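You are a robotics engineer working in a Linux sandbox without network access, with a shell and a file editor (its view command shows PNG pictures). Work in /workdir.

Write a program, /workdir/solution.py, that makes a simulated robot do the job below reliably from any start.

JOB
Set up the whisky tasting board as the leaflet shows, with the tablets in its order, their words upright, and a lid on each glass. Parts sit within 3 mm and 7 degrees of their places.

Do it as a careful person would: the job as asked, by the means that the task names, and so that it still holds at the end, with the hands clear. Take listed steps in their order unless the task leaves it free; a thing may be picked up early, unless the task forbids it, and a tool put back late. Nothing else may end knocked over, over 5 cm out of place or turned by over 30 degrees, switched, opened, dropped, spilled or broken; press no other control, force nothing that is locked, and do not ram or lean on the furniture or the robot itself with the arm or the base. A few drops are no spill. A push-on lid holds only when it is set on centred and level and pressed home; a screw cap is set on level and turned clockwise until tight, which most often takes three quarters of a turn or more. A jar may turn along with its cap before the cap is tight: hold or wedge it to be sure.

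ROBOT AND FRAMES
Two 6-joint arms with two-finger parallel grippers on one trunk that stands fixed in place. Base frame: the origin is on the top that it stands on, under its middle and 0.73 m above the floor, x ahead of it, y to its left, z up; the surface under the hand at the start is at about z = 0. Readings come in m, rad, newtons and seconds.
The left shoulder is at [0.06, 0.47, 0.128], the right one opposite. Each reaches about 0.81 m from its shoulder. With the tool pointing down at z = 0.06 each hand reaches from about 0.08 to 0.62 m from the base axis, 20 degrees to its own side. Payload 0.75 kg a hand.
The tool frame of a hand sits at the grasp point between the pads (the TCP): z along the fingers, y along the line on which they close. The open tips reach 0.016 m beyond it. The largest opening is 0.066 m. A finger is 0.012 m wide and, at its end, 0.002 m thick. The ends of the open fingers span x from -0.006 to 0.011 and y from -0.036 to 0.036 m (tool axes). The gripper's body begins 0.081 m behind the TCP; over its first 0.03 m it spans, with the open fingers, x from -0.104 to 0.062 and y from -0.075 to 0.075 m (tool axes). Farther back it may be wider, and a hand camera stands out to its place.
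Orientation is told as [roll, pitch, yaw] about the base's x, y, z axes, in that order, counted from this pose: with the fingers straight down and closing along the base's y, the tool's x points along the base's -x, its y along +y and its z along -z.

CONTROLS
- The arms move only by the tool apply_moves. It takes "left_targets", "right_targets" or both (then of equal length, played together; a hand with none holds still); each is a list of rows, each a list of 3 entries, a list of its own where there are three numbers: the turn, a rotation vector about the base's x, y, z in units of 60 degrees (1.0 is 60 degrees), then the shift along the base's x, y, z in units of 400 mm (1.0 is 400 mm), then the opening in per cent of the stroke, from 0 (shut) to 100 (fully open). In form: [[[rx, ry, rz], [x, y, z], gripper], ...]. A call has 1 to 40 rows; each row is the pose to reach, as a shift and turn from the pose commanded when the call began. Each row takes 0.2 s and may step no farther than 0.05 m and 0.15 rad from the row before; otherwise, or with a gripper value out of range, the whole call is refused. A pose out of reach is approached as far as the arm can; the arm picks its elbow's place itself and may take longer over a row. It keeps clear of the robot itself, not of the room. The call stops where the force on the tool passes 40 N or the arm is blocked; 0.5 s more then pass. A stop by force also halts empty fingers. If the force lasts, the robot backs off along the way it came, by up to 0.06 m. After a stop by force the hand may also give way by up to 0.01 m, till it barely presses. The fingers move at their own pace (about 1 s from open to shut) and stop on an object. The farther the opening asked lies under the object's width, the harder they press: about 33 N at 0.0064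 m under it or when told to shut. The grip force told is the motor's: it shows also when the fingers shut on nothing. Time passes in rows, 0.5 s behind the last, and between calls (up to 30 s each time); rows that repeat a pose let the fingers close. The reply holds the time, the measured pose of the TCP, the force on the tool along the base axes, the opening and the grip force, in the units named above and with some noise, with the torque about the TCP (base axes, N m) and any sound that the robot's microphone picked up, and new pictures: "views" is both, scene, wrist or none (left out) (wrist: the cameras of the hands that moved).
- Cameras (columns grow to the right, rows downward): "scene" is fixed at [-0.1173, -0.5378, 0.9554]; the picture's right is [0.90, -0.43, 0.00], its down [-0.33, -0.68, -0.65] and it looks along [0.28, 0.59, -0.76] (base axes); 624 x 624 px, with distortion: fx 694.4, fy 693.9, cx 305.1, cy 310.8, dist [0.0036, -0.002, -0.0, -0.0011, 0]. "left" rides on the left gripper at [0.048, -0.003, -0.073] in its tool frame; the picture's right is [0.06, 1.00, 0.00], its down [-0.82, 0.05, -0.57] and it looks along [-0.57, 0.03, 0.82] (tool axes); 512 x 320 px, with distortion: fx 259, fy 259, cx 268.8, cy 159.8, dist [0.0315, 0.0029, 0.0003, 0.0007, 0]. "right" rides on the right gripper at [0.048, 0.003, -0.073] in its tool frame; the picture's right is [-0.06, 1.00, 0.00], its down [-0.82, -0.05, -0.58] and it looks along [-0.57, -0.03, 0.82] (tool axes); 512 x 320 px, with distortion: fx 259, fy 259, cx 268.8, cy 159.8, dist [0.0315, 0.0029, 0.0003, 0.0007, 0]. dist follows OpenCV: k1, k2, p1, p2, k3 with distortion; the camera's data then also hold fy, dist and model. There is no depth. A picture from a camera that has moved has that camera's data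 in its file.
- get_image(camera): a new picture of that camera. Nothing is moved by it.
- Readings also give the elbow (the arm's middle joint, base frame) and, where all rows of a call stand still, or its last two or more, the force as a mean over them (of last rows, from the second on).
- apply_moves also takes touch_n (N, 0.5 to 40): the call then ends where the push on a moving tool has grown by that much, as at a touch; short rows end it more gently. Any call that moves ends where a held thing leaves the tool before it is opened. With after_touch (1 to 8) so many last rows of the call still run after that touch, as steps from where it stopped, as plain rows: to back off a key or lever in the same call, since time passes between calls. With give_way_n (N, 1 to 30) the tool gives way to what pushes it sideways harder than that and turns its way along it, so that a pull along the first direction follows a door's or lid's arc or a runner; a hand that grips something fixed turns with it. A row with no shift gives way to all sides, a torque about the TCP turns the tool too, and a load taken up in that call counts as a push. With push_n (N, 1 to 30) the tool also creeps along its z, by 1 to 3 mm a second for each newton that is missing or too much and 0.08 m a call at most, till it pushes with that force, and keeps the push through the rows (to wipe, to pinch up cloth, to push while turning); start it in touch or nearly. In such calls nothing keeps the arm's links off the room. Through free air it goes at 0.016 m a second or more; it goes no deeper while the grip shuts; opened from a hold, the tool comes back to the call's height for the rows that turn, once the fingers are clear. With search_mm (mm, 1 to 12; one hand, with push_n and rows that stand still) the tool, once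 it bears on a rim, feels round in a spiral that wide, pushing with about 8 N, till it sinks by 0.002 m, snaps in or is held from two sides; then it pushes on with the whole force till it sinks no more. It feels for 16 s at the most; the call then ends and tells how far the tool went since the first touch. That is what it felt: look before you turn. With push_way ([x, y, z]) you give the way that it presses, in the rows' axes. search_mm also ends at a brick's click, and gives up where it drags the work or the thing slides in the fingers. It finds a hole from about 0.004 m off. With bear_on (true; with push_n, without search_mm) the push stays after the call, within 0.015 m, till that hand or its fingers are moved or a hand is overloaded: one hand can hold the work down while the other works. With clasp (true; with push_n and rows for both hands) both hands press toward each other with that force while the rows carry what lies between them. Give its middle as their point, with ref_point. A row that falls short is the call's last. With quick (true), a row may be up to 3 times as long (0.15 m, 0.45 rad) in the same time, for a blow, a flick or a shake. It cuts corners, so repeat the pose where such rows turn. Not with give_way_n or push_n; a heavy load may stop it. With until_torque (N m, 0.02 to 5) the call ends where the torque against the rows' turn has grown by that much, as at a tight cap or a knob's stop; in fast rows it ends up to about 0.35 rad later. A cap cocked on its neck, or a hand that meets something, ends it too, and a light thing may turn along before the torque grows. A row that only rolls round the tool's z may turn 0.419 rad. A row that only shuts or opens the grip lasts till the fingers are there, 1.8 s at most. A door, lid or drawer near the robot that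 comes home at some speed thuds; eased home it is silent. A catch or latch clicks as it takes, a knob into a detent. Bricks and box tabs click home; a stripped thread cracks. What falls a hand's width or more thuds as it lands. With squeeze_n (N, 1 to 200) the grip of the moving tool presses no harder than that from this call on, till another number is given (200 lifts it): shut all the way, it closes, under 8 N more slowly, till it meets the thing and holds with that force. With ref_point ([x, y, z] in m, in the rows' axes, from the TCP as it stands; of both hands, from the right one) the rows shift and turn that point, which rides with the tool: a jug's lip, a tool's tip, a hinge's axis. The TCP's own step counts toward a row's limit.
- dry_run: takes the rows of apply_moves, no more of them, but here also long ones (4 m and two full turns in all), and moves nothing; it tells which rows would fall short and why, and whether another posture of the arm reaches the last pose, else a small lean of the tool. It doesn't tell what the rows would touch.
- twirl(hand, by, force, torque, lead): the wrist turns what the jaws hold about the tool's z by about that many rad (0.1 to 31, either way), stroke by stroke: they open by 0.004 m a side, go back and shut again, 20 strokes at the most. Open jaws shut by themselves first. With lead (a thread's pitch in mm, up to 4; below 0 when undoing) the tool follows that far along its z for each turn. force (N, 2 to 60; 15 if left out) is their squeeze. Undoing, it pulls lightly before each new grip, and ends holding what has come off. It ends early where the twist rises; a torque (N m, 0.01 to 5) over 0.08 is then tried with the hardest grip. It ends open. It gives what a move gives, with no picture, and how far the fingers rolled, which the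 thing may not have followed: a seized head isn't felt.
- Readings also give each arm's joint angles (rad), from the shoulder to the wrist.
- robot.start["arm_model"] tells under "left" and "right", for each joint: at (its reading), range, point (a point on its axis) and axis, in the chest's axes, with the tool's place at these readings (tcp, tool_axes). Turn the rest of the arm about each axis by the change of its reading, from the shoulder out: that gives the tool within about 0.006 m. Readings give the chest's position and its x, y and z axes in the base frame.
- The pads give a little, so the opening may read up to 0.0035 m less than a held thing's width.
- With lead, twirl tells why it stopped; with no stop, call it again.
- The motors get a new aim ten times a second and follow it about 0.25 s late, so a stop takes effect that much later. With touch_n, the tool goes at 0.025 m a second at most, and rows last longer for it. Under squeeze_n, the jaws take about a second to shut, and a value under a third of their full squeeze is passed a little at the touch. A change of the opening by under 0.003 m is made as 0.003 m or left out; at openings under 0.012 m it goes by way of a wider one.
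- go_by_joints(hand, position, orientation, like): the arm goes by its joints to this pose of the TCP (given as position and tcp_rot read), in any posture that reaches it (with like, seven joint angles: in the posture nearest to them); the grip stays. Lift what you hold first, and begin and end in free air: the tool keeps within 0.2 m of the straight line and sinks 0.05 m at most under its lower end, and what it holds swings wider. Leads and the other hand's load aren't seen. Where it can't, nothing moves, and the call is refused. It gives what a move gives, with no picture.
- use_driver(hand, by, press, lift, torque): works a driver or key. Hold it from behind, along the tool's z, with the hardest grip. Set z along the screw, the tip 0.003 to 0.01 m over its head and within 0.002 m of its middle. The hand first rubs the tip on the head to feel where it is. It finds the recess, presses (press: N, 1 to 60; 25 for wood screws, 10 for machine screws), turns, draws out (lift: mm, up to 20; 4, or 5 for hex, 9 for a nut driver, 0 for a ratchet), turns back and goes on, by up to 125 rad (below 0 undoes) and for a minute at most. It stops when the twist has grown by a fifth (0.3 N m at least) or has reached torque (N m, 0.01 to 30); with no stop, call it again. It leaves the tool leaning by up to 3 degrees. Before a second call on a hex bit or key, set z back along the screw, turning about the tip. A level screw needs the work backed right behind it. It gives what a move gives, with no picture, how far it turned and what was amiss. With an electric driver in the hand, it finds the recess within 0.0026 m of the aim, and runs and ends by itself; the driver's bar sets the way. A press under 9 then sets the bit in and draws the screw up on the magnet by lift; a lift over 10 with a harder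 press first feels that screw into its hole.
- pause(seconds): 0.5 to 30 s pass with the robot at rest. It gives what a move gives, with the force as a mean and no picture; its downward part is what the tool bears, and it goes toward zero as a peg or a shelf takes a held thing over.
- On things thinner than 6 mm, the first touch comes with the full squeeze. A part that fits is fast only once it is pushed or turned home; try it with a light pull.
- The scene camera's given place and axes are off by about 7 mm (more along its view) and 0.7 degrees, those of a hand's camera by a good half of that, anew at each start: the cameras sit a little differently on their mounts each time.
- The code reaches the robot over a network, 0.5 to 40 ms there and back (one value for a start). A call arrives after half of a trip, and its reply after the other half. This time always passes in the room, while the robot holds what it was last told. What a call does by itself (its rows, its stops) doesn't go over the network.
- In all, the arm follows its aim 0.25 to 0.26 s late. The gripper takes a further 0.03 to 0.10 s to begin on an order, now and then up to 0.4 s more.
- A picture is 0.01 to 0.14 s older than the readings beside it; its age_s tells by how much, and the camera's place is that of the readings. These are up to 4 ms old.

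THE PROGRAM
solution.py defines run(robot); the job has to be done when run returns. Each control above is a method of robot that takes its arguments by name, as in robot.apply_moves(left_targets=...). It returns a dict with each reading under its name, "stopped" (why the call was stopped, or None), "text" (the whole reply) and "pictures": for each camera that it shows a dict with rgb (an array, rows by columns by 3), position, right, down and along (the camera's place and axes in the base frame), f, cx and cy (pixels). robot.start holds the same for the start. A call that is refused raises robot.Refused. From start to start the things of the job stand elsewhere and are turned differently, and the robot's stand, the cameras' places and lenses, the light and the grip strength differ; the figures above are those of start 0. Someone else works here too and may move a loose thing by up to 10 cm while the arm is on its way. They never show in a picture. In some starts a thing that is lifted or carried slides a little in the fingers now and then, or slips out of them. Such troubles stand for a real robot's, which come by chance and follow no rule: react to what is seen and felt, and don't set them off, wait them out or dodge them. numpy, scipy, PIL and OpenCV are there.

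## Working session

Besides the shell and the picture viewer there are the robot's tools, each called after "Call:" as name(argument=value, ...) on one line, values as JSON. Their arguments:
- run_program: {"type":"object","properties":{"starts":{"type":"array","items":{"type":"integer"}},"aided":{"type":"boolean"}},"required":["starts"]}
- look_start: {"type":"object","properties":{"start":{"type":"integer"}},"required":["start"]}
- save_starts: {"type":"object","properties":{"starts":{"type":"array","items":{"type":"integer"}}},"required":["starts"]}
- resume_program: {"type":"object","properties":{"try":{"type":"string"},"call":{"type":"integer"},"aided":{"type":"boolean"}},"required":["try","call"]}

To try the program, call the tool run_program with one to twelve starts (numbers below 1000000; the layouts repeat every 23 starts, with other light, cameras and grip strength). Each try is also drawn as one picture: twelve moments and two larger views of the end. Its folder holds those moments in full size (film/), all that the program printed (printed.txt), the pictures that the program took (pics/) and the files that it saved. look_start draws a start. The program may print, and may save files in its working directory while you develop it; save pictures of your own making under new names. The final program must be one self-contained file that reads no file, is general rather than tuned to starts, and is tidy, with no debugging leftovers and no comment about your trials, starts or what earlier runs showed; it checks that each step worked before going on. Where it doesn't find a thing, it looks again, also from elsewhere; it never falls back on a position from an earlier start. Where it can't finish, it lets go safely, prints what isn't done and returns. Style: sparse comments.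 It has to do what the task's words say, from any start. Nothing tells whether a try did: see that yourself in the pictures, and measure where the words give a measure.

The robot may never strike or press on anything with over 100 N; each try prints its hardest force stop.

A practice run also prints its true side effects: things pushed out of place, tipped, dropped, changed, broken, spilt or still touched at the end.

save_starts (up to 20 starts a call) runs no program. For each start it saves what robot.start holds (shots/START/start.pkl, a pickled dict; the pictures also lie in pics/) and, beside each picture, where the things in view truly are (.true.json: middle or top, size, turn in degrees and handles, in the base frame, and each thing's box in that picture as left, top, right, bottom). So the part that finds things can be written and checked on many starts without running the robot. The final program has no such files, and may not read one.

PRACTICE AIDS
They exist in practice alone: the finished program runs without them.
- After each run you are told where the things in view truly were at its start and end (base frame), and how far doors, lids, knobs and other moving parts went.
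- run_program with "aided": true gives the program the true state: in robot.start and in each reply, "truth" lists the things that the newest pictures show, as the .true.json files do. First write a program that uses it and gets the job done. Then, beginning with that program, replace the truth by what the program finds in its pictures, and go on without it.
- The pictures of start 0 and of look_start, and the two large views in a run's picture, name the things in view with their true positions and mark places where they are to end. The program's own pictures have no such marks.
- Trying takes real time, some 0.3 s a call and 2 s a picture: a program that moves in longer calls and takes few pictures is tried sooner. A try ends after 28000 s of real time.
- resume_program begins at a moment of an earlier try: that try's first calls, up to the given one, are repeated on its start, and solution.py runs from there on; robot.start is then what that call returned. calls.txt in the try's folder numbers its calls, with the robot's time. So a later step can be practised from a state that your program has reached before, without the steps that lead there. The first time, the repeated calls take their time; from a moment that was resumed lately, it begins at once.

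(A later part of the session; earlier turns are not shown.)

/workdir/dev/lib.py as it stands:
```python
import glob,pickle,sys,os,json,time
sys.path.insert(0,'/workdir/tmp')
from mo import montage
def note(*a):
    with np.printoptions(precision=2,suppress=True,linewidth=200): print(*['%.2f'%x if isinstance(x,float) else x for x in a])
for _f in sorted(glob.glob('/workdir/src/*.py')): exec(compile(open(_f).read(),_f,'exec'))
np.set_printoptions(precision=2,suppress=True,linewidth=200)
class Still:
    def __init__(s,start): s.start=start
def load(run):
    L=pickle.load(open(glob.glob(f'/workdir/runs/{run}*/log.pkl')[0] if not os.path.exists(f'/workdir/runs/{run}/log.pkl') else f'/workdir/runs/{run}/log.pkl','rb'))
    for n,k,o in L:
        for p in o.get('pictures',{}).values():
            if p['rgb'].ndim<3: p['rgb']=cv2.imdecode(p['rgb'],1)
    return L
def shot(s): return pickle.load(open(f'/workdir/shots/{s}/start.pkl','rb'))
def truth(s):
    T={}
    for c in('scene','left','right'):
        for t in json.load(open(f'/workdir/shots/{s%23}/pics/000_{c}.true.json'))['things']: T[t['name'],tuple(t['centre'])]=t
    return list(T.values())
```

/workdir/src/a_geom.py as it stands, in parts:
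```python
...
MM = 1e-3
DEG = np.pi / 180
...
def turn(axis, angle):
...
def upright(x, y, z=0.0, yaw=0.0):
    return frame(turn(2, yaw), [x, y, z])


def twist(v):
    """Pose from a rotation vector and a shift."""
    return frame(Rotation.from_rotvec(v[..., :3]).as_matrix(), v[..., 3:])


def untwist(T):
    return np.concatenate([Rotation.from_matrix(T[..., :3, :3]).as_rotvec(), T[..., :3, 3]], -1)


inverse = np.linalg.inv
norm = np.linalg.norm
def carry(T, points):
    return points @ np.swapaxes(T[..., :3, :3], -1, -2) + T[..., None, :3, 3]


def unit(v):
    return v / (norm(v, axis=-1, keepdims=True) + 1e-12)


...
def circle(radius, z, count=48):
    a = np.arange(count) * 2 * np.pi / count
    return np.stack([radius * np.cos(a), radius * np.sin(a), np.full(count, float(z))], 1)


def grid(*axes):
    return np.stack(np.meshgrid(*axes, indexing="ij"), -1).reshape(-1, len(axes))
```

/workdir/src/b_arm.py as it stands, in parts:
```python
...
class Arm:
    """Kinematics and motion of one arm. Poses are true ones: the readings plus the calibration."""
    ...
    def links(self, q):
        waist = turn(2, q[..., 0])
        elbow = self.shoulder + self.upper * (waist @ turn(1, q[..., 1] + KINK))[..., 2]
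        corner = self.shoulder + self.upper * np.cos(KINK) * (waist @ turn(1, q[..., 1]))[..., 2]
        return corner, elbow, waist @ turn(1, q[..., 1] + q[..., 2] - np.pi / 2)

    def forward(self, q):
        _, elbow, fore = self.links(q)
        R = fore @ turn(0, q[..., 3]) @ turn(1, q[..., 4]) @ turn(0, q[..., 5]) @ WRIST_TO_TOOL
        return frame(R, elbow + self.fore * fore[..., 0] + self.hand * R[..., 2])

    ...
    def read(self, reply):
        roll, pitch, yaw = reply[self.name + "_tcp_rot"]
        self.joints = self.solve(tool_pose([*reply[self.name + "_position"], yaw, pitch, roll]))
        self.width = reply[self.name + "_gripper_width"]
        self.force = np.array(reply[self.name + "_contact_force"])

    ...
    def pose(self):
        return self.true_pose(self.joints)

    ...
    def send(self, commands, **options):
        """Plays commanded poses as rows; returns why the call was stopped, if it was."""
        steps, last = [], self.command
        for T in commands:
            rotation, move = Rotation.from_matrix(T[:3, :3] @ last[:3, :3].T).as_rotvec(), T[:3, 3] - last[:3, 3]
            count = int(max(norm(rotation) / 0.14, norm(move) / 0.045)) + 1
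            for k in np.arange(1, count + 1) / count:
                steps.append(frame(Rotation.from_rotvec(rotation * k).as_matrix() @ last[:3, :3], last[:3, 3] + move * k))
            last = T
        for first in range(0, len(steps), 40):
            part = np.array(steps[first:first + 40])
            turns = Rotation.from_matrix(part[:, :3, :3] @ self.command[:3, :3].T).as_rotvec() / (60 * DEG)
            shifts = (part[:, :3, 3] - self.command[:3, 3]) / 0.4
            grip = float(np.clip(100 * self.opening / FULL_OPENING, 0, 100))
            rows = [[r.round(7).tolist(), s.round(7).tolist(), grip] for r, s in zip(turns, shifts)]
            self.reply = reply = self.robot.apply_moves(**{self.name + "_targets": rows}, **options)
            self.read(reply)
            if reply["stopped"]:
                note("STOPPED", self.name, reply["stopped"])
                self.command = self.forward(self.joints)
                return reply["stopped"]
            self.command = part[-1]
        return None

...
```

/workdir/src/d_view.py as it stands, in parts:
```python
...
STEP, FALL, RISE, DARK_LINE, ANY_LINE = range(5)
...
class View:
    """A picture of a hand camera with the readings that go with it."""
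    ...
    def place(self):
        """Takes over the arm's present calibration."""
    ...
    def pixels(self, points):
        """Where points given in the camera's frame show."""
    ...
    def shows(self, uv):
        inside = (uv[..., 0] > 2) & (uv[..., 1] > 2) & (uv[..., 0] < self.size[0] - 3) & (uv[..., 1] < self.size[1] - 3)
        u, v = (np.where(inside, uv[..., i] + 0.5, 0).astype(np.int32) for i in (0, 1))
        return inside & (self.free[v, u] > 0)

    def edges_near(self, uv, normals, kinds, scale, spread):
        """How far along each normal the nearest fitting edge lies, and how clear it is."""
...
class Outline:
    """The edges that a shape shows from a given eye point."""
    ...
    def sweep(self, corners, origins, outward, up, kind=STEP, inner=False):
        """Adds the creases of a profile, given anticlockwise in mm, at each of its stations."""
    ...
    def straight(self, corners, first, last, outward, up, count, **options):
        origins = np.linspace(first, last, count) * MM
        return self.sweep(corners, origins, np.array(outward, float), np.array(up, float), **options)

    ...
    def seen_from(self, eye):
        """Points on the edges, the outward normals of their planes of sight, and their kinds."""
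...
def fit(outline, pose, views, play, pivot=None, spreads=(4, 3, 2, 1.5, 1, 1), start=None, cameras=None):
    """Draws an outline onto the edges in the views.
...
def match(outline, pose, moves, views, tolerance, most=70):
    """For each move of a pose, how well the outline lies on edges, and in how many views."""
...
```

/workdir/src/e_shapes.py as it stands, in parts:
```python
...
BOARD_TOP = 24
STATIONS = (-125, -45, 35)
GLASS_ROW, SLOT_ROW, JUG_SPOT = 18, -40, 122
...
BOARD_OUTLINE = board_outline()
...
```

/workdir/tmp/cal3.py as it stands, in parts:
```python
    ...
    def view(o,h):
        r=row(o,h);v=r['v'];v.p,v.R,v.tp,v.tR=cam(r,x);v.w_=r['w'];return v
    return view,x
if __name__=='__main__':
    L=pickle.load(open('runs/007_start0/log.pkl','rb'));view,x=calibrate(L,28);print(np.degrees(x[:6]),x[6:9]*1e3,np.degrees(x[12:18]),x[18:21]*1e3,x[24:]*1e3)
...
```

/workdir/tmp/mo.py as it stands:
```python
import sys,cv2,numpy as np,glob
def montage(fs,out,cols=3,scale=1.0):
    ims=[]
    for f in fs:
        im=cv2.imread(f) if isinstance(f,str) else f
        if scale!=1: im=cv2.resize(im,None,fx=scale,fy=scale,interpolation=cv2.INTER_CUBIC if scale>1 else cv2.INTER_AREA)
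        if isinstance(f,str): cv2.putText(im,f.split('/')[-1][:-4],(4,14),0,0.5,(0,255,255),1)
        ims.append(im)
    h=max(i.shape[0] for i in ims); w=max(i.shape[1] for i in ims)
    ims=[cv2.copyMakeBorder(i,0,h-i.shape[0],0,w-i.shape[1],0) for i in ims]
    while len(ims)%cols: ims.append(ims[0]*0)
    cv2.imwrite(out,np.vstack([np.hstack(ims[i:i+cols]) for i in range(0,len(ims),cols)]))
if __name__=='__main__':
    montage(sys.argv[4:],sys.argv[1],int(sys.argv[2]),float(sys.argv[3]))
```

```bash
cd /workdir && grep -c . runs/009_start0/notes.txt; grep -v " at " runs/009*/notes.txt; grep " at " runs/009_start0/notes.txt | awk -F'[' '{print $3}' | head -12
cat >> dev/lib.py <<'EOF'
def views_of(L):
    R=Still(L[0][2]);A={h:Arm(R,h) for h in('left','right')};V=[]
    for i,(n,k,o) in enumerate(L):
        if n=='apply_moves':
            for h,p in o.get('pictures',{}).items():
                if h in A: A[h].read(o);v=View(A[h],p);v.i=i;v.o=o;V.append(v)
    return A,V
def bgr(v,gain=1): return np.clip(v.image[...,::-1]*gain,0,255).astype(np.uint8).copy()
def draw(im,v,outline,pose,k=1,col=(255,0,255),camera=None,off=(0,0)):
    T=inverse(v.pose if camera is None else camera)@pose;P,M,K=outline.seen_from(inverse(T)[:3,3]);uv=v.pixels(carry(T,P));ok=v.shows(uv)
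    for u in uv[ok]: cv2.circle(im,tuple((((u-off+.5)*k-.5)*16).astype(int)),12,col,-1,cv2.LINE_AA,4)
    return im
def crop(v,outline,pose,size=400,gain=1.3,camera=None,both=False):
    T=inverse(v.pose if camera is None else camera)@pose;uv=v.pixels(carry(T,outline.seen_from(inverse(T)[:3,3])[0]));uv=np.clip(uv,0,v.size);c=(uv.min(0)+uv.max(0))/2;R=np.ptp(uv,axis=0).max()*.6+4;k=size/2/R;off=c-R
    im=cv2.warpAffine(bgr(v,gain),np.array([[k,0,k*(.5-off[0])-.5],[0,k,k*(.5-off[1])-.5]]),(size,size),flags=cv2.INTER_CUBIC);raw=im.copy()
    draw(im,v,outline,pose,k,camera=camera,off=off);cv2.putText(im,str(getattr(v,'i','')),(3,14),0,.5,(0,255,255));return np.hstack([raw,im]) if both else im
EOF
cat > tmp/c1.py <<'EOF'
exec(open('dev/lib.py').read())
def sight_board(view,guess):
    a=np.arange(-7,7.1,1)*DEG
    moves=view.pose@twist(np.c_[grid(a,a,np.array([-4,-2,0,2,4])*DEG),np.zeros((len(a)**2*5,3))])@inverse(view.pose)
    total,_=match(BOARD_OUTLINE,guess,moves,[view],2,150)
    return fit(BOARD_OUTLINE,moves[total.argmax()]@guess,[view],(4,4,4,15,15,15),pivot=view.pose,spreads=(5,4,3,2,1.5,1,1))
out={}
for run,k in(('009_start0',0),('009_start18',18),('009_start11',11)):
    L=load(run);A,V=views_of(L);B=[t for t in truth(k) if t['name']=='tasting board'][0];TB=upright(*B['centre'][:2],0,B['yaw']*DEG);rows=[];t=time.time()
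    for v in V:
        f=sight_board(v,TB);v.maps={}
        rows.append(dict(h=v.arm.name,q=v.joints,T=inverse(v.pose)@f.pose,s=f.support,n=f.count,W=f.weight,i=v.i,lag=None))
    print(run,time.time()-t,np.array([r['s'] for r in rows]))
    out[k]=(TB,rows)
    if k==0: montage([draw(bgr(v),v,BOARD_OUTLINE,v.pose@r['T']) for v,r in list(zip(V,rows))[::6]],'tmp/a.png',4,.9)
pickle.dump(out,open('tmp/c1.pkl','wb'))
EOF
python3 tmp/c1.py
```

```text
77
runs/009_start0/notes.txt:1 386
runs/009_start0/notes.txt:74 86
runs/009_start11/notes.txt:1 375
runs/009_start11/notes.txt:74 101
runs/009_start18/notes.txt:1 341
runs/009_start18/notes.txt:74 103
 2.1   0.2   4.4   0.   -1.43  0.23]
-1.08  0.06 -5.89 -0.4  -1.31 -0.58]
-1.74  0.88 -0.91 -0.27 -1.02 -0.6 ]
-0.46 -0.82 -2.74 -0.32 -1.17 -1.08]
-1.68 -1.18  1.54 -0.16 -0.94 -0.38]
-1.05  0.5  -1.62 -0.31 -1.08 -0.96]
-0.67  0.92  2.9  -0.25 -0.55 -0.65]
-0.24 -0.01 -1.11 -0.01 -0.74 -0.85]
-2.46 -0.9   2.75  0.01 -0.82 -0.38]
-0.33 -1.25 -0.76 -0.64 -0.74 -1.08]
-1.06  1.41  5.34 -0.07  0.13  0.74]
 1.35 -0.68 -3.3   0.15 -0.38 -0.91]
009_start0 5.332975387573242 [0.98 0.98 1.   1.   0.98 1.   0.93 0.97 0.99 0.89 1.   0.99 0.98 0.99 0.99 0.98 0.91 0.9  0.98 0.96 0.98 0.93 1.   0.24 0.99 0.96 0.96 1.   0.96 1.   1.   0.99 0.99 1.   0.98 0.97 0.89 0.96 0.97
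 0.94 0.26 0.99 0.95 0.91 0.22 0.95 0.86 0.8  0.94 0.92 0.96 0.96 0.96 0.95 0.93 0.93 0.98 0.98 0.93 0.93 0.94 0.95 0.98 0.95 0.95 0.98 0.92 0.94 0.98 0.99 1.   0.93]
009_start18 4.784381151199341 [0.97 0.95 0.94 1.   0.98 0.94 1.   0.99 0.98 0.99 0.97 0.96 0.96 0.98 0.95 1.   1.   0.95 0.98 0.99 0.97 0.98 0.97 0.97 0.99 0.94 0.98 1.   0.95 1.   0.98 1.   0.99 0.99 1.   0.97 1.   1.   0.94
 0.99 1.   1.   0.94 1.   0.92 0.97 0.98 0.97 0.99 0.96 0.95 0.99 0.95 0.96 0.98 0.95 0.98 0.99 0.98 0.98 0.91 0.97 0.99 0.98 0.95 0.93 0.99 0.92 0.98 0.97 0.99 1.  ]
009_start11 4.39551568031311 [0.97 0.97 0.97 0.91 0.99 0.95 0.96 0.91 0.9  0.95 0.97 0.96 0.88 0.92 0.97 0.88 0.99 0.97 0.9  0.91 0.97 0.96 0.93 0.99 0.91 0.97 0.93 0.9  0.97 1.   0.99 0.82 0.94 0.99 0.93 0.94 1.   0.97 1.
 0.93 0.99 0.97 0.92 0.93 0.96 0.99 0.92 0.96 0.96 0.97 0.95 0.94 0.93 0.97 0.96 0.91 1.   0.99 0.96 0.92 1.   0.96 0.99 0.95 0.97 0.92 0.82 0.97 0.88 0.99 1.   1.  ]
```

View /workdir/tmp/a.png

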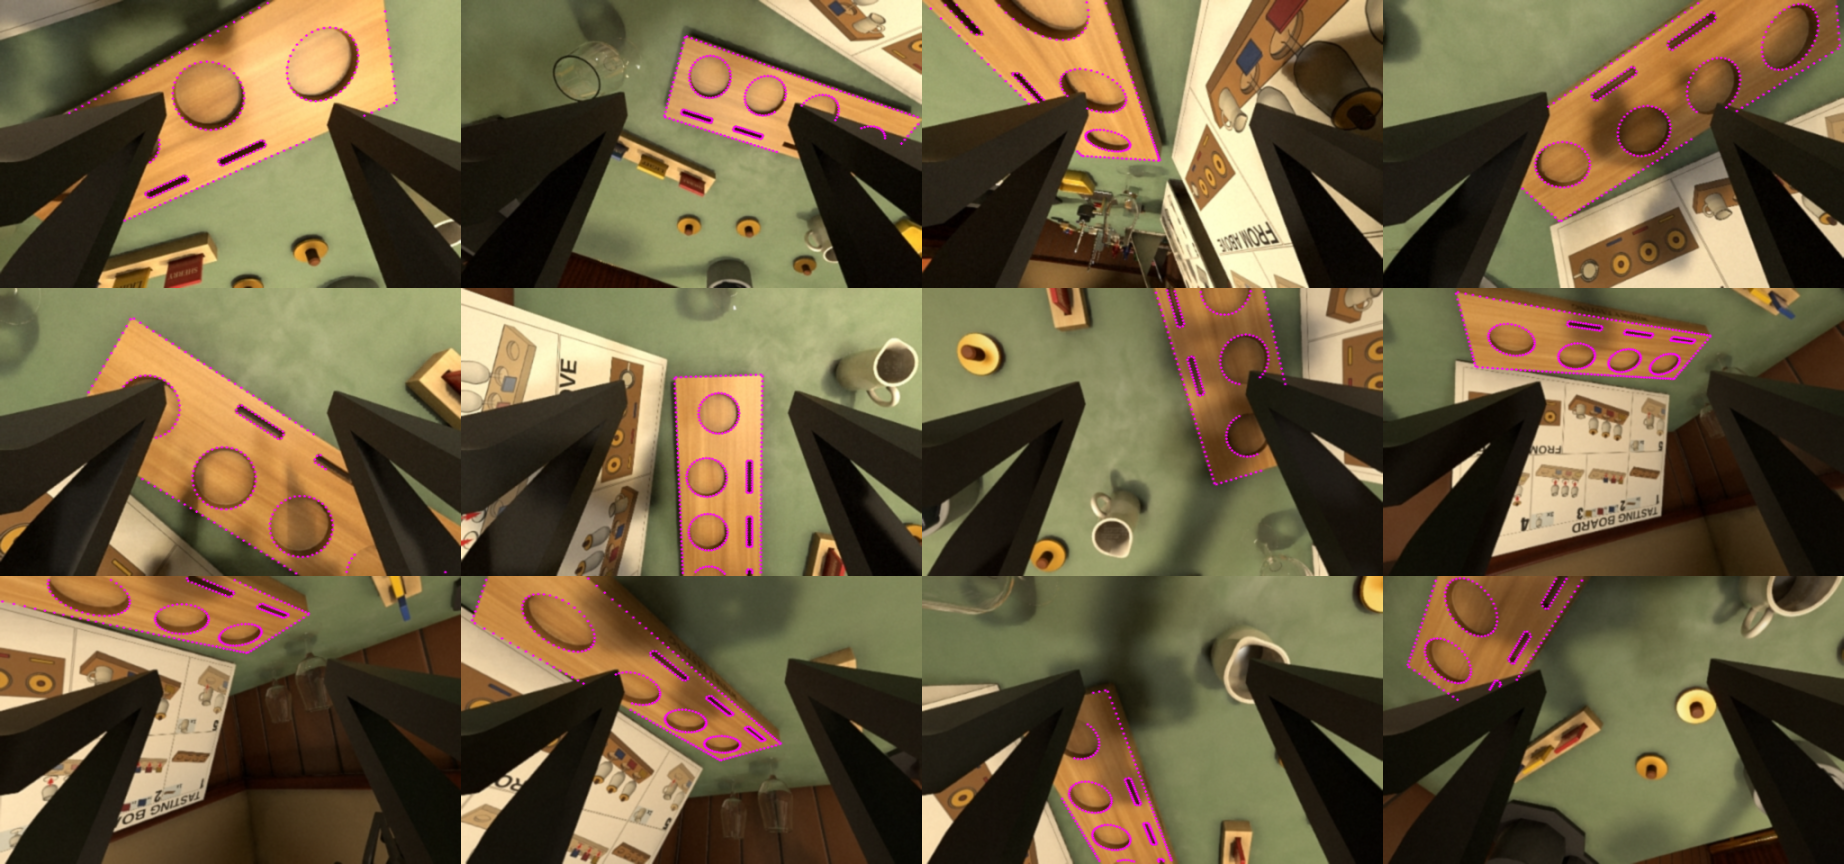

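```bash
cd /workdir && cat > tmp/c2.py <<'EOF'
exec(open('dev/lib.py').read())
D=pickle.load(open('tmp/c1.pkl','rb'))
def torques(a,q):
    corner,elbow,fore=a.links(q);T=a.forward(q);wrist=elbow+a.fore*fore[...,0]
    ms=[(.8,(a.shoulder+elbow)/2,1),(.35,elbow+.1*fore[...,0],2),(.5,elbow+.22*fore[...,0],3),(.8,wrist+.08*T[...,:3,2],4)]
    side=turn(2,q[...,0])[...,1];ax={1:(a.shoulder,side),2:(elbow,side),3:(wrist,fore[...,0]),4:(wrist,(fore@turn(0,q[...,3]))[...,1])}
    t=np.zeros(q.shape)
    for j,(p,u) in ax.items():
        for m,c,k in ms:
            if k>=j: t[...,j]+=(np.cross(c-p,-9.81*m*Z)*u).sum(-1)
    return t
for k,(TB,rows) in D.items():
  for h in('left','right'):
    a=Arm(Still(shot(k)),h);R=[r for r in rows if r['h']==h and r['s']>.8]
    q=np.array([r['q'] for r in R]);T=np.array([r['T'] for r in R]);tq=torques(a,q)
    floor=np.diag((np.repeat([.1*DEG,.4*MM],3))**2);Lw=np.array([np.linalg.cholesky(inverse(inverse(r['W'])+floor)).T for r in R])
    for name,F in(('offs',[]),('flex',[tq]),('sign',[np.tanh(tq/.03)]),('scale',[q-q.mean(0)]),('flex+sign',[tq,np.tanh(tq/.03)]),('flex+scale',[tq,q-q.mean(0)])):
        def err(x):
            qq=q+x[:6]+sum(f*x[15+6*i:21+6*i] for i,f in enumerate(F))
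            C=a.forward(qq)@a.given_mount@twist(x[6:12]);return untwist(T@inverse(TB@upright(*x[12:14],0,x[14]))@C)
        n=15+6*len(F);sig=np.r_[[.05]*6,[.01]*3,[.004]*3,.002,.002,.01,[.02]*(n-15)]
        s=least_squares(lambda x:np.r_[np.einsum('nij,nj->ni',Lw,err(x)).ravel(),x/sig],np.zeros(n),x_scale=.01,loss='soft_l1');x=s.x;e=err(x)
        print(k,h,name.ljust(10),'%5.0f'%s.cost,np.sqrt((e**2).mean(0))/np.repeat([DEG,MM],3),x[:6]/DEG,x[15:]/DEG)
EOF
python3 tmp/c2.py
```

```text
0 left offs          47 [0.3  0.27 0.16 1.7  1.72 0.97] [-0.04 -0.04 -0.07  1.1   1.33 -3.71] []
0 left flex          45 [0.3  0.27 0.16 1.68 1.69 0.93] [-0.04  0.04  0.05  1.09  1.36 -3.7 ] [ 0.   -0.01 -0.05  0.15  0.23  0.  ]
0 left sign          46 [0.31 0.27 0.16 1.67 1.72 0.96] [-0.04 -0.07 -0.05  1.09  1.34 -3.71] [-0.   -0.01 -0.01  0.04  0.02  0.  ]
0 left scale         42 [0.31 0.27 0.16 1.67 1.77 0.91] [-0.03 -0.04 -0.05  1.1   1.3  -3.68] [-0.04 -0.19 -0.15 -0.08 -0.06 -0.01]
0 left flex+sign     45 [0.3  0.27 0.16 1.68 1.69 0.93] [-0.04  0.03  0.05  1.09  1.36 -3.7 ] [-0.   -0.01 -0.05  0.11  0.25  0.    0.    0.01  0.01  0.01 -0.    0.  ]
0 left flex+scale    42 [0.31 0.27 0.16 1.66 1.77 0.9 ] [-0.03  0.13  0.15  1.08  1.3  -3.68] [ 0.   -0.03 -0.06  0.3   0.2  -0.   -0.04 -0.02 -0.13  0.08 -0.01 -0.01]
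0 right offs          93 [0.32 0.18 0.14 0.94 1.64 0.99] [ 0.7   0.39 -0.04 -0.73 -2.21  5.09] []
0 right flex          89 [0.31 0.17 0.13 0.94 1.59 1.01] [ 0.69  0.31 -0.42 -0.72 -2.23  5.09] [ 0.    0.02  0.09 -0.34 -0.11  0.  ]
0 right sign          92 [0.32 0.17 0.13 0.95 1.62 1.  ] [ 0.69  0.37 -0.07 -0.72 -2.23  5.09] [-0.    0.06 -0.01 -0.04  0.01  0.  ]
0 right scale         87 [0.31 0.16 0.13 0.9  1.61 1.01] [ 0.7   0.31  0.05 -0.73 -2.23  5.11] [ 0.08  0.02 -0.11  0.16 -0.13  0.03]
0 right flex+sign     88 [0.3  0.18 0.13 0.92 1.59 1.01] [ 0.69  0.26 -0.36 -0.72 -2.23  5.09] [-0.    0.02  0.1  -0.5  -0.13  0.    0.    0.04 -0.06  0.04  0.01  0.  ]
0 right flex+scale    85 [0.31 0.17 0.13 0.89 1.6  0.98] [ 0.71 -0.58 -0.08 -0.73 -2.13  5.11] [ 0.    0.12  0.05 -0.11 -0.66  0.    0.09 -0.62 -0.2   0.1  -0.34  0.03]
18 left offs          67 [0.37 0.44 0.26 2.77 2.51 1.14] [-0.9  -0.1   0.35  0.88 -2.29  1.59] []
18 left flex          65 [0.37 0.43 0.26 2.77 2.5  1.14] [-0.9  -0.29  0.7   0.87 -2.3   1.6 ] [ 0.    0.02 -0.07  0.15 -0.07  0.  ]
18 left sign          66 [0.36 0.43 0.26 2.78 2.5  1.14] [-0.9  -0.09  0.31  0.88 -2.29  1.59] [-0.   -0.01  0.05  0.01 -0.02  0.  ]
18 left scale         64 [0.37 0.43 0.26 2.77 2.54 1.14] [-0.9  -0.2   0.48  0.88 -2.32  1.6 ] [ 0.    0.03 -0.08 -0.08 -0.01  0.01]
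18 left flex+sign     64 [0.37 0.43 0.26 2.77 2.5  1.14] [-0.9  -0.25  0.61  0.87 -2.3   1.6 ] [ 0.    0.02 -0.07  0.21 -0.11 -0.    0.   -0.04  0.1  -0.02  0.01  0.  ]
18 left flex+scale    63 [0.37 0.43 0.26 2.75 2.53 1.14] [-0.9  -0.17  0.88  0.87 -2.33  1.61] [ 0.   -0.   -0.11  0.28 -0.12  0.   -0.01  0.02 -0.11  0.07 -0.07  0.01]
18 right offs          81 [0.33 0.2  0.29 1.69 2.3  1.5 ] [ 0.86  0.28 -0.18 -0.88 -1.85  0.61] []
18 right flex          79 [0.33 0.2  0.28 1.69 2.26 1.48] [ 0.86  0.17  0.11 -0.88 -1.86  0.62] [-0.    0.01 -0.06 -0.05 -0.11  0.  ]
18 right sign          81 [0.33 0.2  0.28 1.68 2.29 1.5 ] [ 0.86  0.26 -0.17 -0.88 -1.85  0.62] [ 0.    0.04 -0.03 -0.01 -0.02  0.  ]
18 right scale         77 [0.33 0.2  0.29 1.68 2.31 1.46] [ 0.86  0.1   0.06 -0.88 -1.9   0.63] [ 0.03 -0.1  -0.23 -0.03 -0.09 -0.01]
18 right flex+sign     79 [0.33 0.2  0.28 1.68 2.26 1.48] [ 0.86  0.15  0.09 -0.88 -1.85  0.62] [ 0.    0.01 -0.06  0.04 -0.2  -0.   -0.    0.02  0.01 -0.02  0.02  0.  ]
18 right flex+scale    72 [0.33 0.2  0.28 1.63 2.26 1.39] [ 0.86 -0.37  0.25 -0.87 -1.82  0.64] [ 0.    0.07 -0.05  0.02 -0.85 -0.    0.02 -0.57 -0.38 -0.   -0.47 -0.02]
11 left offs         147 [0.49 0.44 0.31 2.76 3.31 1.99] [ 0.43 -0.55  0.13 -1.83 -2.01 -0.79] []
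11 left flex         141 [0.5  0.43 0.31 2.74 3.32 1.97] [ 0.41 -0.77  0.08 -1.83 -1.97 -0.79] [-0.    0.02  0.02  0.4   0.44  0.  ]
11 left sign         145 [0.49 0.44 0.31 2.74 3.33 1.97] [ 0.42 -0.51  0.1  -1.83 -1.98 -0.8 ] [ 0.   -0.08  0.02  0.05  0.04  0.  ]
11 left scale        139 [0.5  0.43 0.31 2.74 3.36 1.97] [ 0.41 -0.65  0.22 -1.82 -2.04 -0.78] [-0.05 -0.11 -0.23 -0.21 -0.2   0.  ]
11 left flex+sign    141 [0.5  0.43 0.3  2.74 3.32 1.98] [ 0.41 -0.66  0.06 -1.83 -1.97 -0.79] [-0.    0.02  0.02  0.43  0.58 -0.    0.   -0.1   0.01 -0.01 -0.03  0.  ]
11 left flex+scale   137 [0.5  0.43 0.31 2.73 3.35 1.95] [ 0.4  -0.32  0.09 -1.83 -2.04 -0.79] [ 0.   -0.06  0.04  0.55  0.37  0.   -0.05  0.23 -0.19  0.07 -0.08  0.  ]
11 right offs          70 [0.32 0.17 0.21 1.16 1.46 0.89] [ 1.48  0.77 -0.56 -4.27 -0.22  1.85] []
11 right flex          67 [0.31 0.16 0.2  1.12 1.42 0.84] [ 1.5   0.58 -1.3  -4.29 -0.24  1.86] [-0.    0.01  0.21  0.07  0.08  0.  ]
11 right sign          69 [0.31 0.16 0.2  1.15 1.44 0.86] [ 1.49  0.64 -0.48 -4.28 -0.23  1.85] [ 0.    0.1  -0.08  0.02  0.05  0.  ]
11 right scale         66 [0.31 0.17 0.2  1.12 1.43 0.81] [ 1.5   0.7  -0.5  -4.29 -0.22  1.87] [-0.06  0.01 -0.09 -0.04 -0.19 -0.01]
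11 right flex+sign     66 [0.31 0.16 0.19 1.13 1.41 0.82] [ 1.5   0.51 -1.08 -4.3  -0.24  1.86] [ 0.    0.01  0.19 -0.12  0.   -0.   -0.    0.08 -0.16  0.04  0.03  0.  ]
11 right flex+scale    65 [0.3  0.17 0.2  1.09 1.41 0.79] [ 1.5   0.59 -1.42 -4.29 -0.19  1.87] [-0.    0.01  0.25  0.34 -0.43 -0.   -0.06 -0.09 -0.13  0.13 -0.27 -0.01]
```

```bash
cd /workdir && cat > tmp/c3.py <<'EOF'
exec(open('dev/lib.py').read())
D=pickle.load(open('tmp/c1.pkl','rb'))
def variant(mode,hx=170,hy=56,r=27.5,rj=26.5,sl=22.8,sw=3.8):
    outline = Outline()
    def border(x, y, half_x, half_y, step, side, kind,inner=True,prof=[(0, -1), (0, 0), (-1, 0)]):
        for way, long, short in ((X, half_y, half_x), (Y, half_x, half_y)):
            for out in (way, -way):
                middle, run = np.array([x, y, BOARD_TOP]) + out * short, np.cross(Z, out) * (long - 2)
                outline.straight(prof, middle - run, middle + run, out * side, Z, max(2, int(2 * long / step)), kind=kind, inner=inner)
    if mode=='step': border(0,0,hx,hy,6,1,STEP)
    if mode=='fall': border(0,0,hx,hy,6,1,FALL)
    if mode=='sil': border(0,0,hx,hy,6,1,STEP,False)
    if mode=='sil+bot': border(0,0,hx,hy,6,1,STEP,False,[(-1,-24),(0,-24),(0,0),(-1,0)])
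    for x, y, radius in [(x, GLASS_ROW, r) for x in STATIONS] + [(JUG_SPOT, 0, rj)]:
        outline.sweep([(0, -1), (0, 0), (-1, 0)], (circle(radius, BOARD_TOP, 40) + [x, y, 0]) * MM,-circle(1, 0, 40), Z, kind=FALL, inner=True)
    for x in STATIONS: border(x, SLOT_ROW, sl, sw, 3.5, -1, FALL)
    return outline
def cal(a,TB,R):
    q=np.array([r['q'] for r in R]);T=np.array([r['T'] for r in R])
    floor=np.diag((np.repeat([.03*DEG,.15*MM],3))**2);Lw=np.array([np.linalg.cholesky(inverse(inverse(r['W']+np.eye(6)*100)+floor)).T for r in R])
    def err(x): return untwist(T@inverse(TB@upright(*x[12:14],0,x[14]))@a.forward(q+x[:6])@a.given_mount@twist(x[6:12]))
    sig=np.r_[[.05]*6,[.01]*3,[.004]*3,.002,.002,.01]
    s=least_squares(lambda x:np.r_[np.einsum('nij,nj->ni',Lw,err(x)).ravel(),x/sig],np.zeros(15),x_scale=.01,loss='soft_l1');x=s.x
    a.offsets=x[:6];a.mount=a.given_mount@twist(x[6:12]);return s.cost,np.median(abs(err(x)),0)/np.repeat([DEG,MM],3),TB@upright(*x[12:14],0,x[14]),x
if __name__=='__main__':
  acc={}
  for k,(TB,rows) in D.items():
    A,V=views_of(load(f'009_start{k}'))
    for h in A:
        a=A[h];vs=[v for v in V if v.arm is a];_,_,B,_=cal(a,TB,[r for r in rows if r['h']==h and r['s']>.8])
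        for v in vs: v.place()
        for mode in('step','fall','none','sil+bot','sil'):
            O=variant(mode);R=[]
            for v in vs:
                f=fit(O,B,[v],(2,2,2,8,8,8),pivot=v.pose,spreads=(1.5,1,1));R.append(dict(q=v.joints,T=inverse(v.pose)@f.pose,W=f.weight))
            c,e,B,x=cal(a,TB,R);print(k,h,mode.ljust(8),'%4.0f'%c,e,x[:6]/DEG,x[9:14]/MM)
            for v in vs: v.place()
        O=variant('step')
        for v in vs:
            T=inverse(v.pose)@B;eye=inverse(T)[:3,3];P,M,K=O.seen_from(eye);S=carry(T,P);F=M@T[:3,:3].T;uv=v.pixels(S);ok=v.shows(uv)&(S[:,2]>.02)
            off,cl=v.edges_near(uv,unit(F[:,:2]),K,259/S[:,2],1);wall=((P-eye)*O.creases[:,6:9]).sum(1)<0
            sens=259/S[:,2]/norm(F[:,:2],axis=1)*(M*O.creases[:,6:9]).sum(1)*MM
            for i in np.flatnonzero(ok&(cl>.5)&(abs(off)<1.5)):
                g='border' if K[i]==STEP else 'slot' if P[i,1]<-.033 else 'jug' if P[i,0]>.08 else 'recess'
                if g in('border','slot'): g+='x' if abs(O.creases[i,6])>.5 else 'y'
                acc.setdefault((g,bool(wall[i])),[]).append((sens[i],off[i]))
  for g,d in sorted(acc.items()):
    d=np.array(d);print(g,len(d),'mm,px',np.linalg.lstsq(np.c_[d[:,0],np.ones(len(d))],d[:,1],rcond=None)[0],'med',np.median(d[:,1]))
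EOF
python3 tmp/c3.py
```

```text
0 left step      101 [0.12 0.12 0.07 0.44 0.76 0.56] [-0.05  0.02 -0.14  1.1   1.35 -3.72] [-3.38  0.45  6.7  -2.5  -2.07]
0 left fall       86 [0.15 0.11 0.05 0.6  0.68 0.48] [-0.04  0.05 -0.21  1.1   1.36 -3.72] [-3.35  0.4   6.25 -2.22 -1.9 ]
0 left none       59 [0.11 0.08 0.05 0.5  0.55 0.41] [-0.04  0.04 -0.2   1.12  1.36 -3.7 ] [-3.35  0.2   6.53 -2.28 -1.79]
0 left sil+bot   136 [0.22 0.12 0.12 0.76 1.1  0.74] [-0.05  0.02 -0.17  1.11  1.35 -3.71] [-3.35  0.33  6.78 -2.39 -1.89]
0 left sil        95 [0.14 0.08 0.07 0.54 0.73 0.54] [-0.05  0.01 -0.14  1.11  1.34 -3.72] [-3.39  0.39  6.81 -2.49 -1.97]
0 right step      231 [0.21 0.14 0.12 0.86 1.27 0.71] [ 0.65  0.42 -0.06 -0.62 -2.22  5.18] [ 0.19  3.81  3.95 -1.23  1.78]
0 right fall      295 [0.3  0.22 0.14 1.39 1.87 0.89] [ 0.66  0.43 -0.1  -0.69 -2.24  5.11] [ 0.12  3.62  3.8  -1.56  2.39]
0 right none      210 [0.34 0.2  0.19 1.4  1.7  0.83] [ 0.65  0.4  -0.05 -0.63 -2.27  5.23] [ 0.2   3.56  3.93 -1.57  2.05]
0 right sil+bot   261 [0.35 0.19 0.18 1.17 1.98 0.65] [ 0.64  0.4  -0.05 -0.59 -2.21  5.23] [ 0.29  3.94  3.87 -1.26  1.71]
0 right sil       223 [0.23 0.18 0.09 1.1  1.35 0.67] [ 0.64  0.42 -0.06 -0.61 -2.23  5.19] [ 0.25  3.88  4.05 -1.29  1.79]
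18 left step      108 [0.24 0.13 0.12 0.63 1.15 0.48] [-0.91 -0.06  0.28  0.91 -2.29  1.58] [ 1.    2.61  1.9  -1.79 -2.13]
18 left fall       84 [0.12 0.09 0.06 0.39 0.69 0.26] [-0.91  0.01  0.18  0.9  -2.24  1.58] [ 0.94  2.76  1.19 -2.   -2.24]
18 left none       66 [0.13 0.13 0.07 0.61 0.82 0.37] [-0.9  -0.03  0.2   0.91 -2.26  1.58] [ 0.92  2.35  1.5  -1.98 -2.28]
18 left sil+bot   126 [0.24 0.15 0.15 0.78 1.06 0.66] [-0.9  -0.05  0.25  0.9  -2.28  1.57] [ 0.97  2.52  1.86 -1.9  -2.22]
18 left sil       112 [0.23 0.14 0.14 0.78 0.97 0.54] [-0.9  -0.08  0.3   0.9  -2.29  1.56] [ 0.98  2.55  1.92 -1.76 -2.04]
18 right step      129 [0.18 0.1  0.11 0.73 0.88 0.66] [ 0.87  0.33 -0.28 -0.93 -1.84  0.57] [ 1.09  0.91  3.29  2.03 -2.33]
18 right fall       73 [0.08 0.07 0.08 0.56 0.52 0.36] [ 0.86  0.3  -0.28 -0.93 -1.84  0.56] [ 1.16  0.8   3.09  2.29 -2.54]
18 right none       56 [0.1  0.11 0.1  0.65 0.66 0.27] [ 0.86  0.31 -0.28 -0.92 -1.85  0.57] [ 1.03  0.7   3.24  2.28 -2.5 ]
18 right sil+bot   184 [0.24 0.17 0.14 0.99 1.38 1.08] [ 0.88  0.33 -0.29 -0.94 -1.83  0.58] [ 1.23  0.96  3.3   2.12 -2.38]
18 right sil       118 [0.23 0.13 0.14 0.75 1.29 0.62] [ 0.86  0.35 -0.3  -0.91 -1.82  0.58] [ 1.02  1.07  3.34  2.02 -2.3 ]
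11 left step      232 [0.32 0.28 0.18 1.11 1.42 0.79] [ 0.38 -0.46  0.06 -1.77 -2.   -0.89] [-2.85  1.2   2.71  2.18  5.44]
11 left fall      115 [0.15 0.11 0.09 0.52 0.91 0.38] [ 0.39 -0.39 -0.06 -1.75 -1.99 -0.94] [-3.07  1.15  2.03  2.53  5.92]
11 left none       74 [0.18 0.1  0.07 0.67 0.78 0.43] [ 0.4  -0.35 -0.12 -1.72 -1.98 -0.95] [-3.13  0.82  1.84  2.54  6.36]
11 left sil+bot   197 [0.35 0.29 0.16 1.35 2.09 0.95] [ 0.39 -0.37 -0.01 -1.76 -2.03 -0.92] [-3.01  1.29  2.27  2.39  5.97]
11 left sil       174 [0.29 0.27 0.16 1.24 1.3  0.81] [ 0.39 -0.38  0.   -1.76 -2.01 -0.9 ] [-2.93  1.37  2.35  2.28  5.79]
11 right step      142 [0.24 0.13 0.11 0.76 0.97 0.42] [ 1.43  0.77 -0.53 -4.19 -0.21  1.87] [-3.4  -1.11  3.5   3.15 -0.6 ]
11 right fall      198 [0.25 0.2  0.15 1.15 1.15 0.41] [ 1.46  0.72 -0.52 -4.26 -0.19  1.82] [-3.36 -1.25  3.03  3.2  -0.52]
11 right none      134 [0.29 0.19 0.2  1.42 1.06 0.54] [ 1.44  0.73 -0.51 -4.19 -0.22  1.88] [-3.32 -1.21  3.41  2.95 -0.6 ]
11 right sil+bot   175 [0.29 0.14 0.12 1.1  1.17 0.77] [ 1.44  0.75 -0.51 -4.18 -0.22  1.88] [-3.43 -0.84  3.45  3.09 -0.6 ]
11 right sil       135 [0.23 0.15 0.1  0.82 0.86 0.43] [ 1.43  0.77 -0.53 -4.18 -0.21  1.87] [-3.39 -0.92  3.48  3.2  -0.62]
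('borderx', False) 2860 mm,px [-0.33  0.55] med 0.34238147735595703
('borderx', True) 609 mm,px [-0.45  0.61] med 0.12195737659931183
('bordery', False) 9168 mm,px [-0.14  0.35] med 0.25678835064172745
('bordery', True) 4991 mm,px [-0.51  0.61] med 0.09977492690086365
('jug', False) 1824 mm,px [-0.11  0.04] med -0.04993697255849838
('jug', True) 2413 mm,px [-0.08  0.35] med 0.2785525321960449
('recess', False) 6864 mm,px [ 0.08 -0.2 ] med -0.12295374646782875
('recess', True) 10078 mm,px [-0.2   0.34] med 0.1646752804517746
('slotx', False) 864 mm,px [-0.07 -0.03] med -0.08485616743564606
('slotx', True) 937 mm,px [-0.31  0.19] med -0.06658856570720673
('sloty', False) 5880 mm,px [-0.15  0.21] med 0.06704483553767204
('sloty', True) 6213 mm,px [-0.09  0.15] med 0.06755667924880981
```

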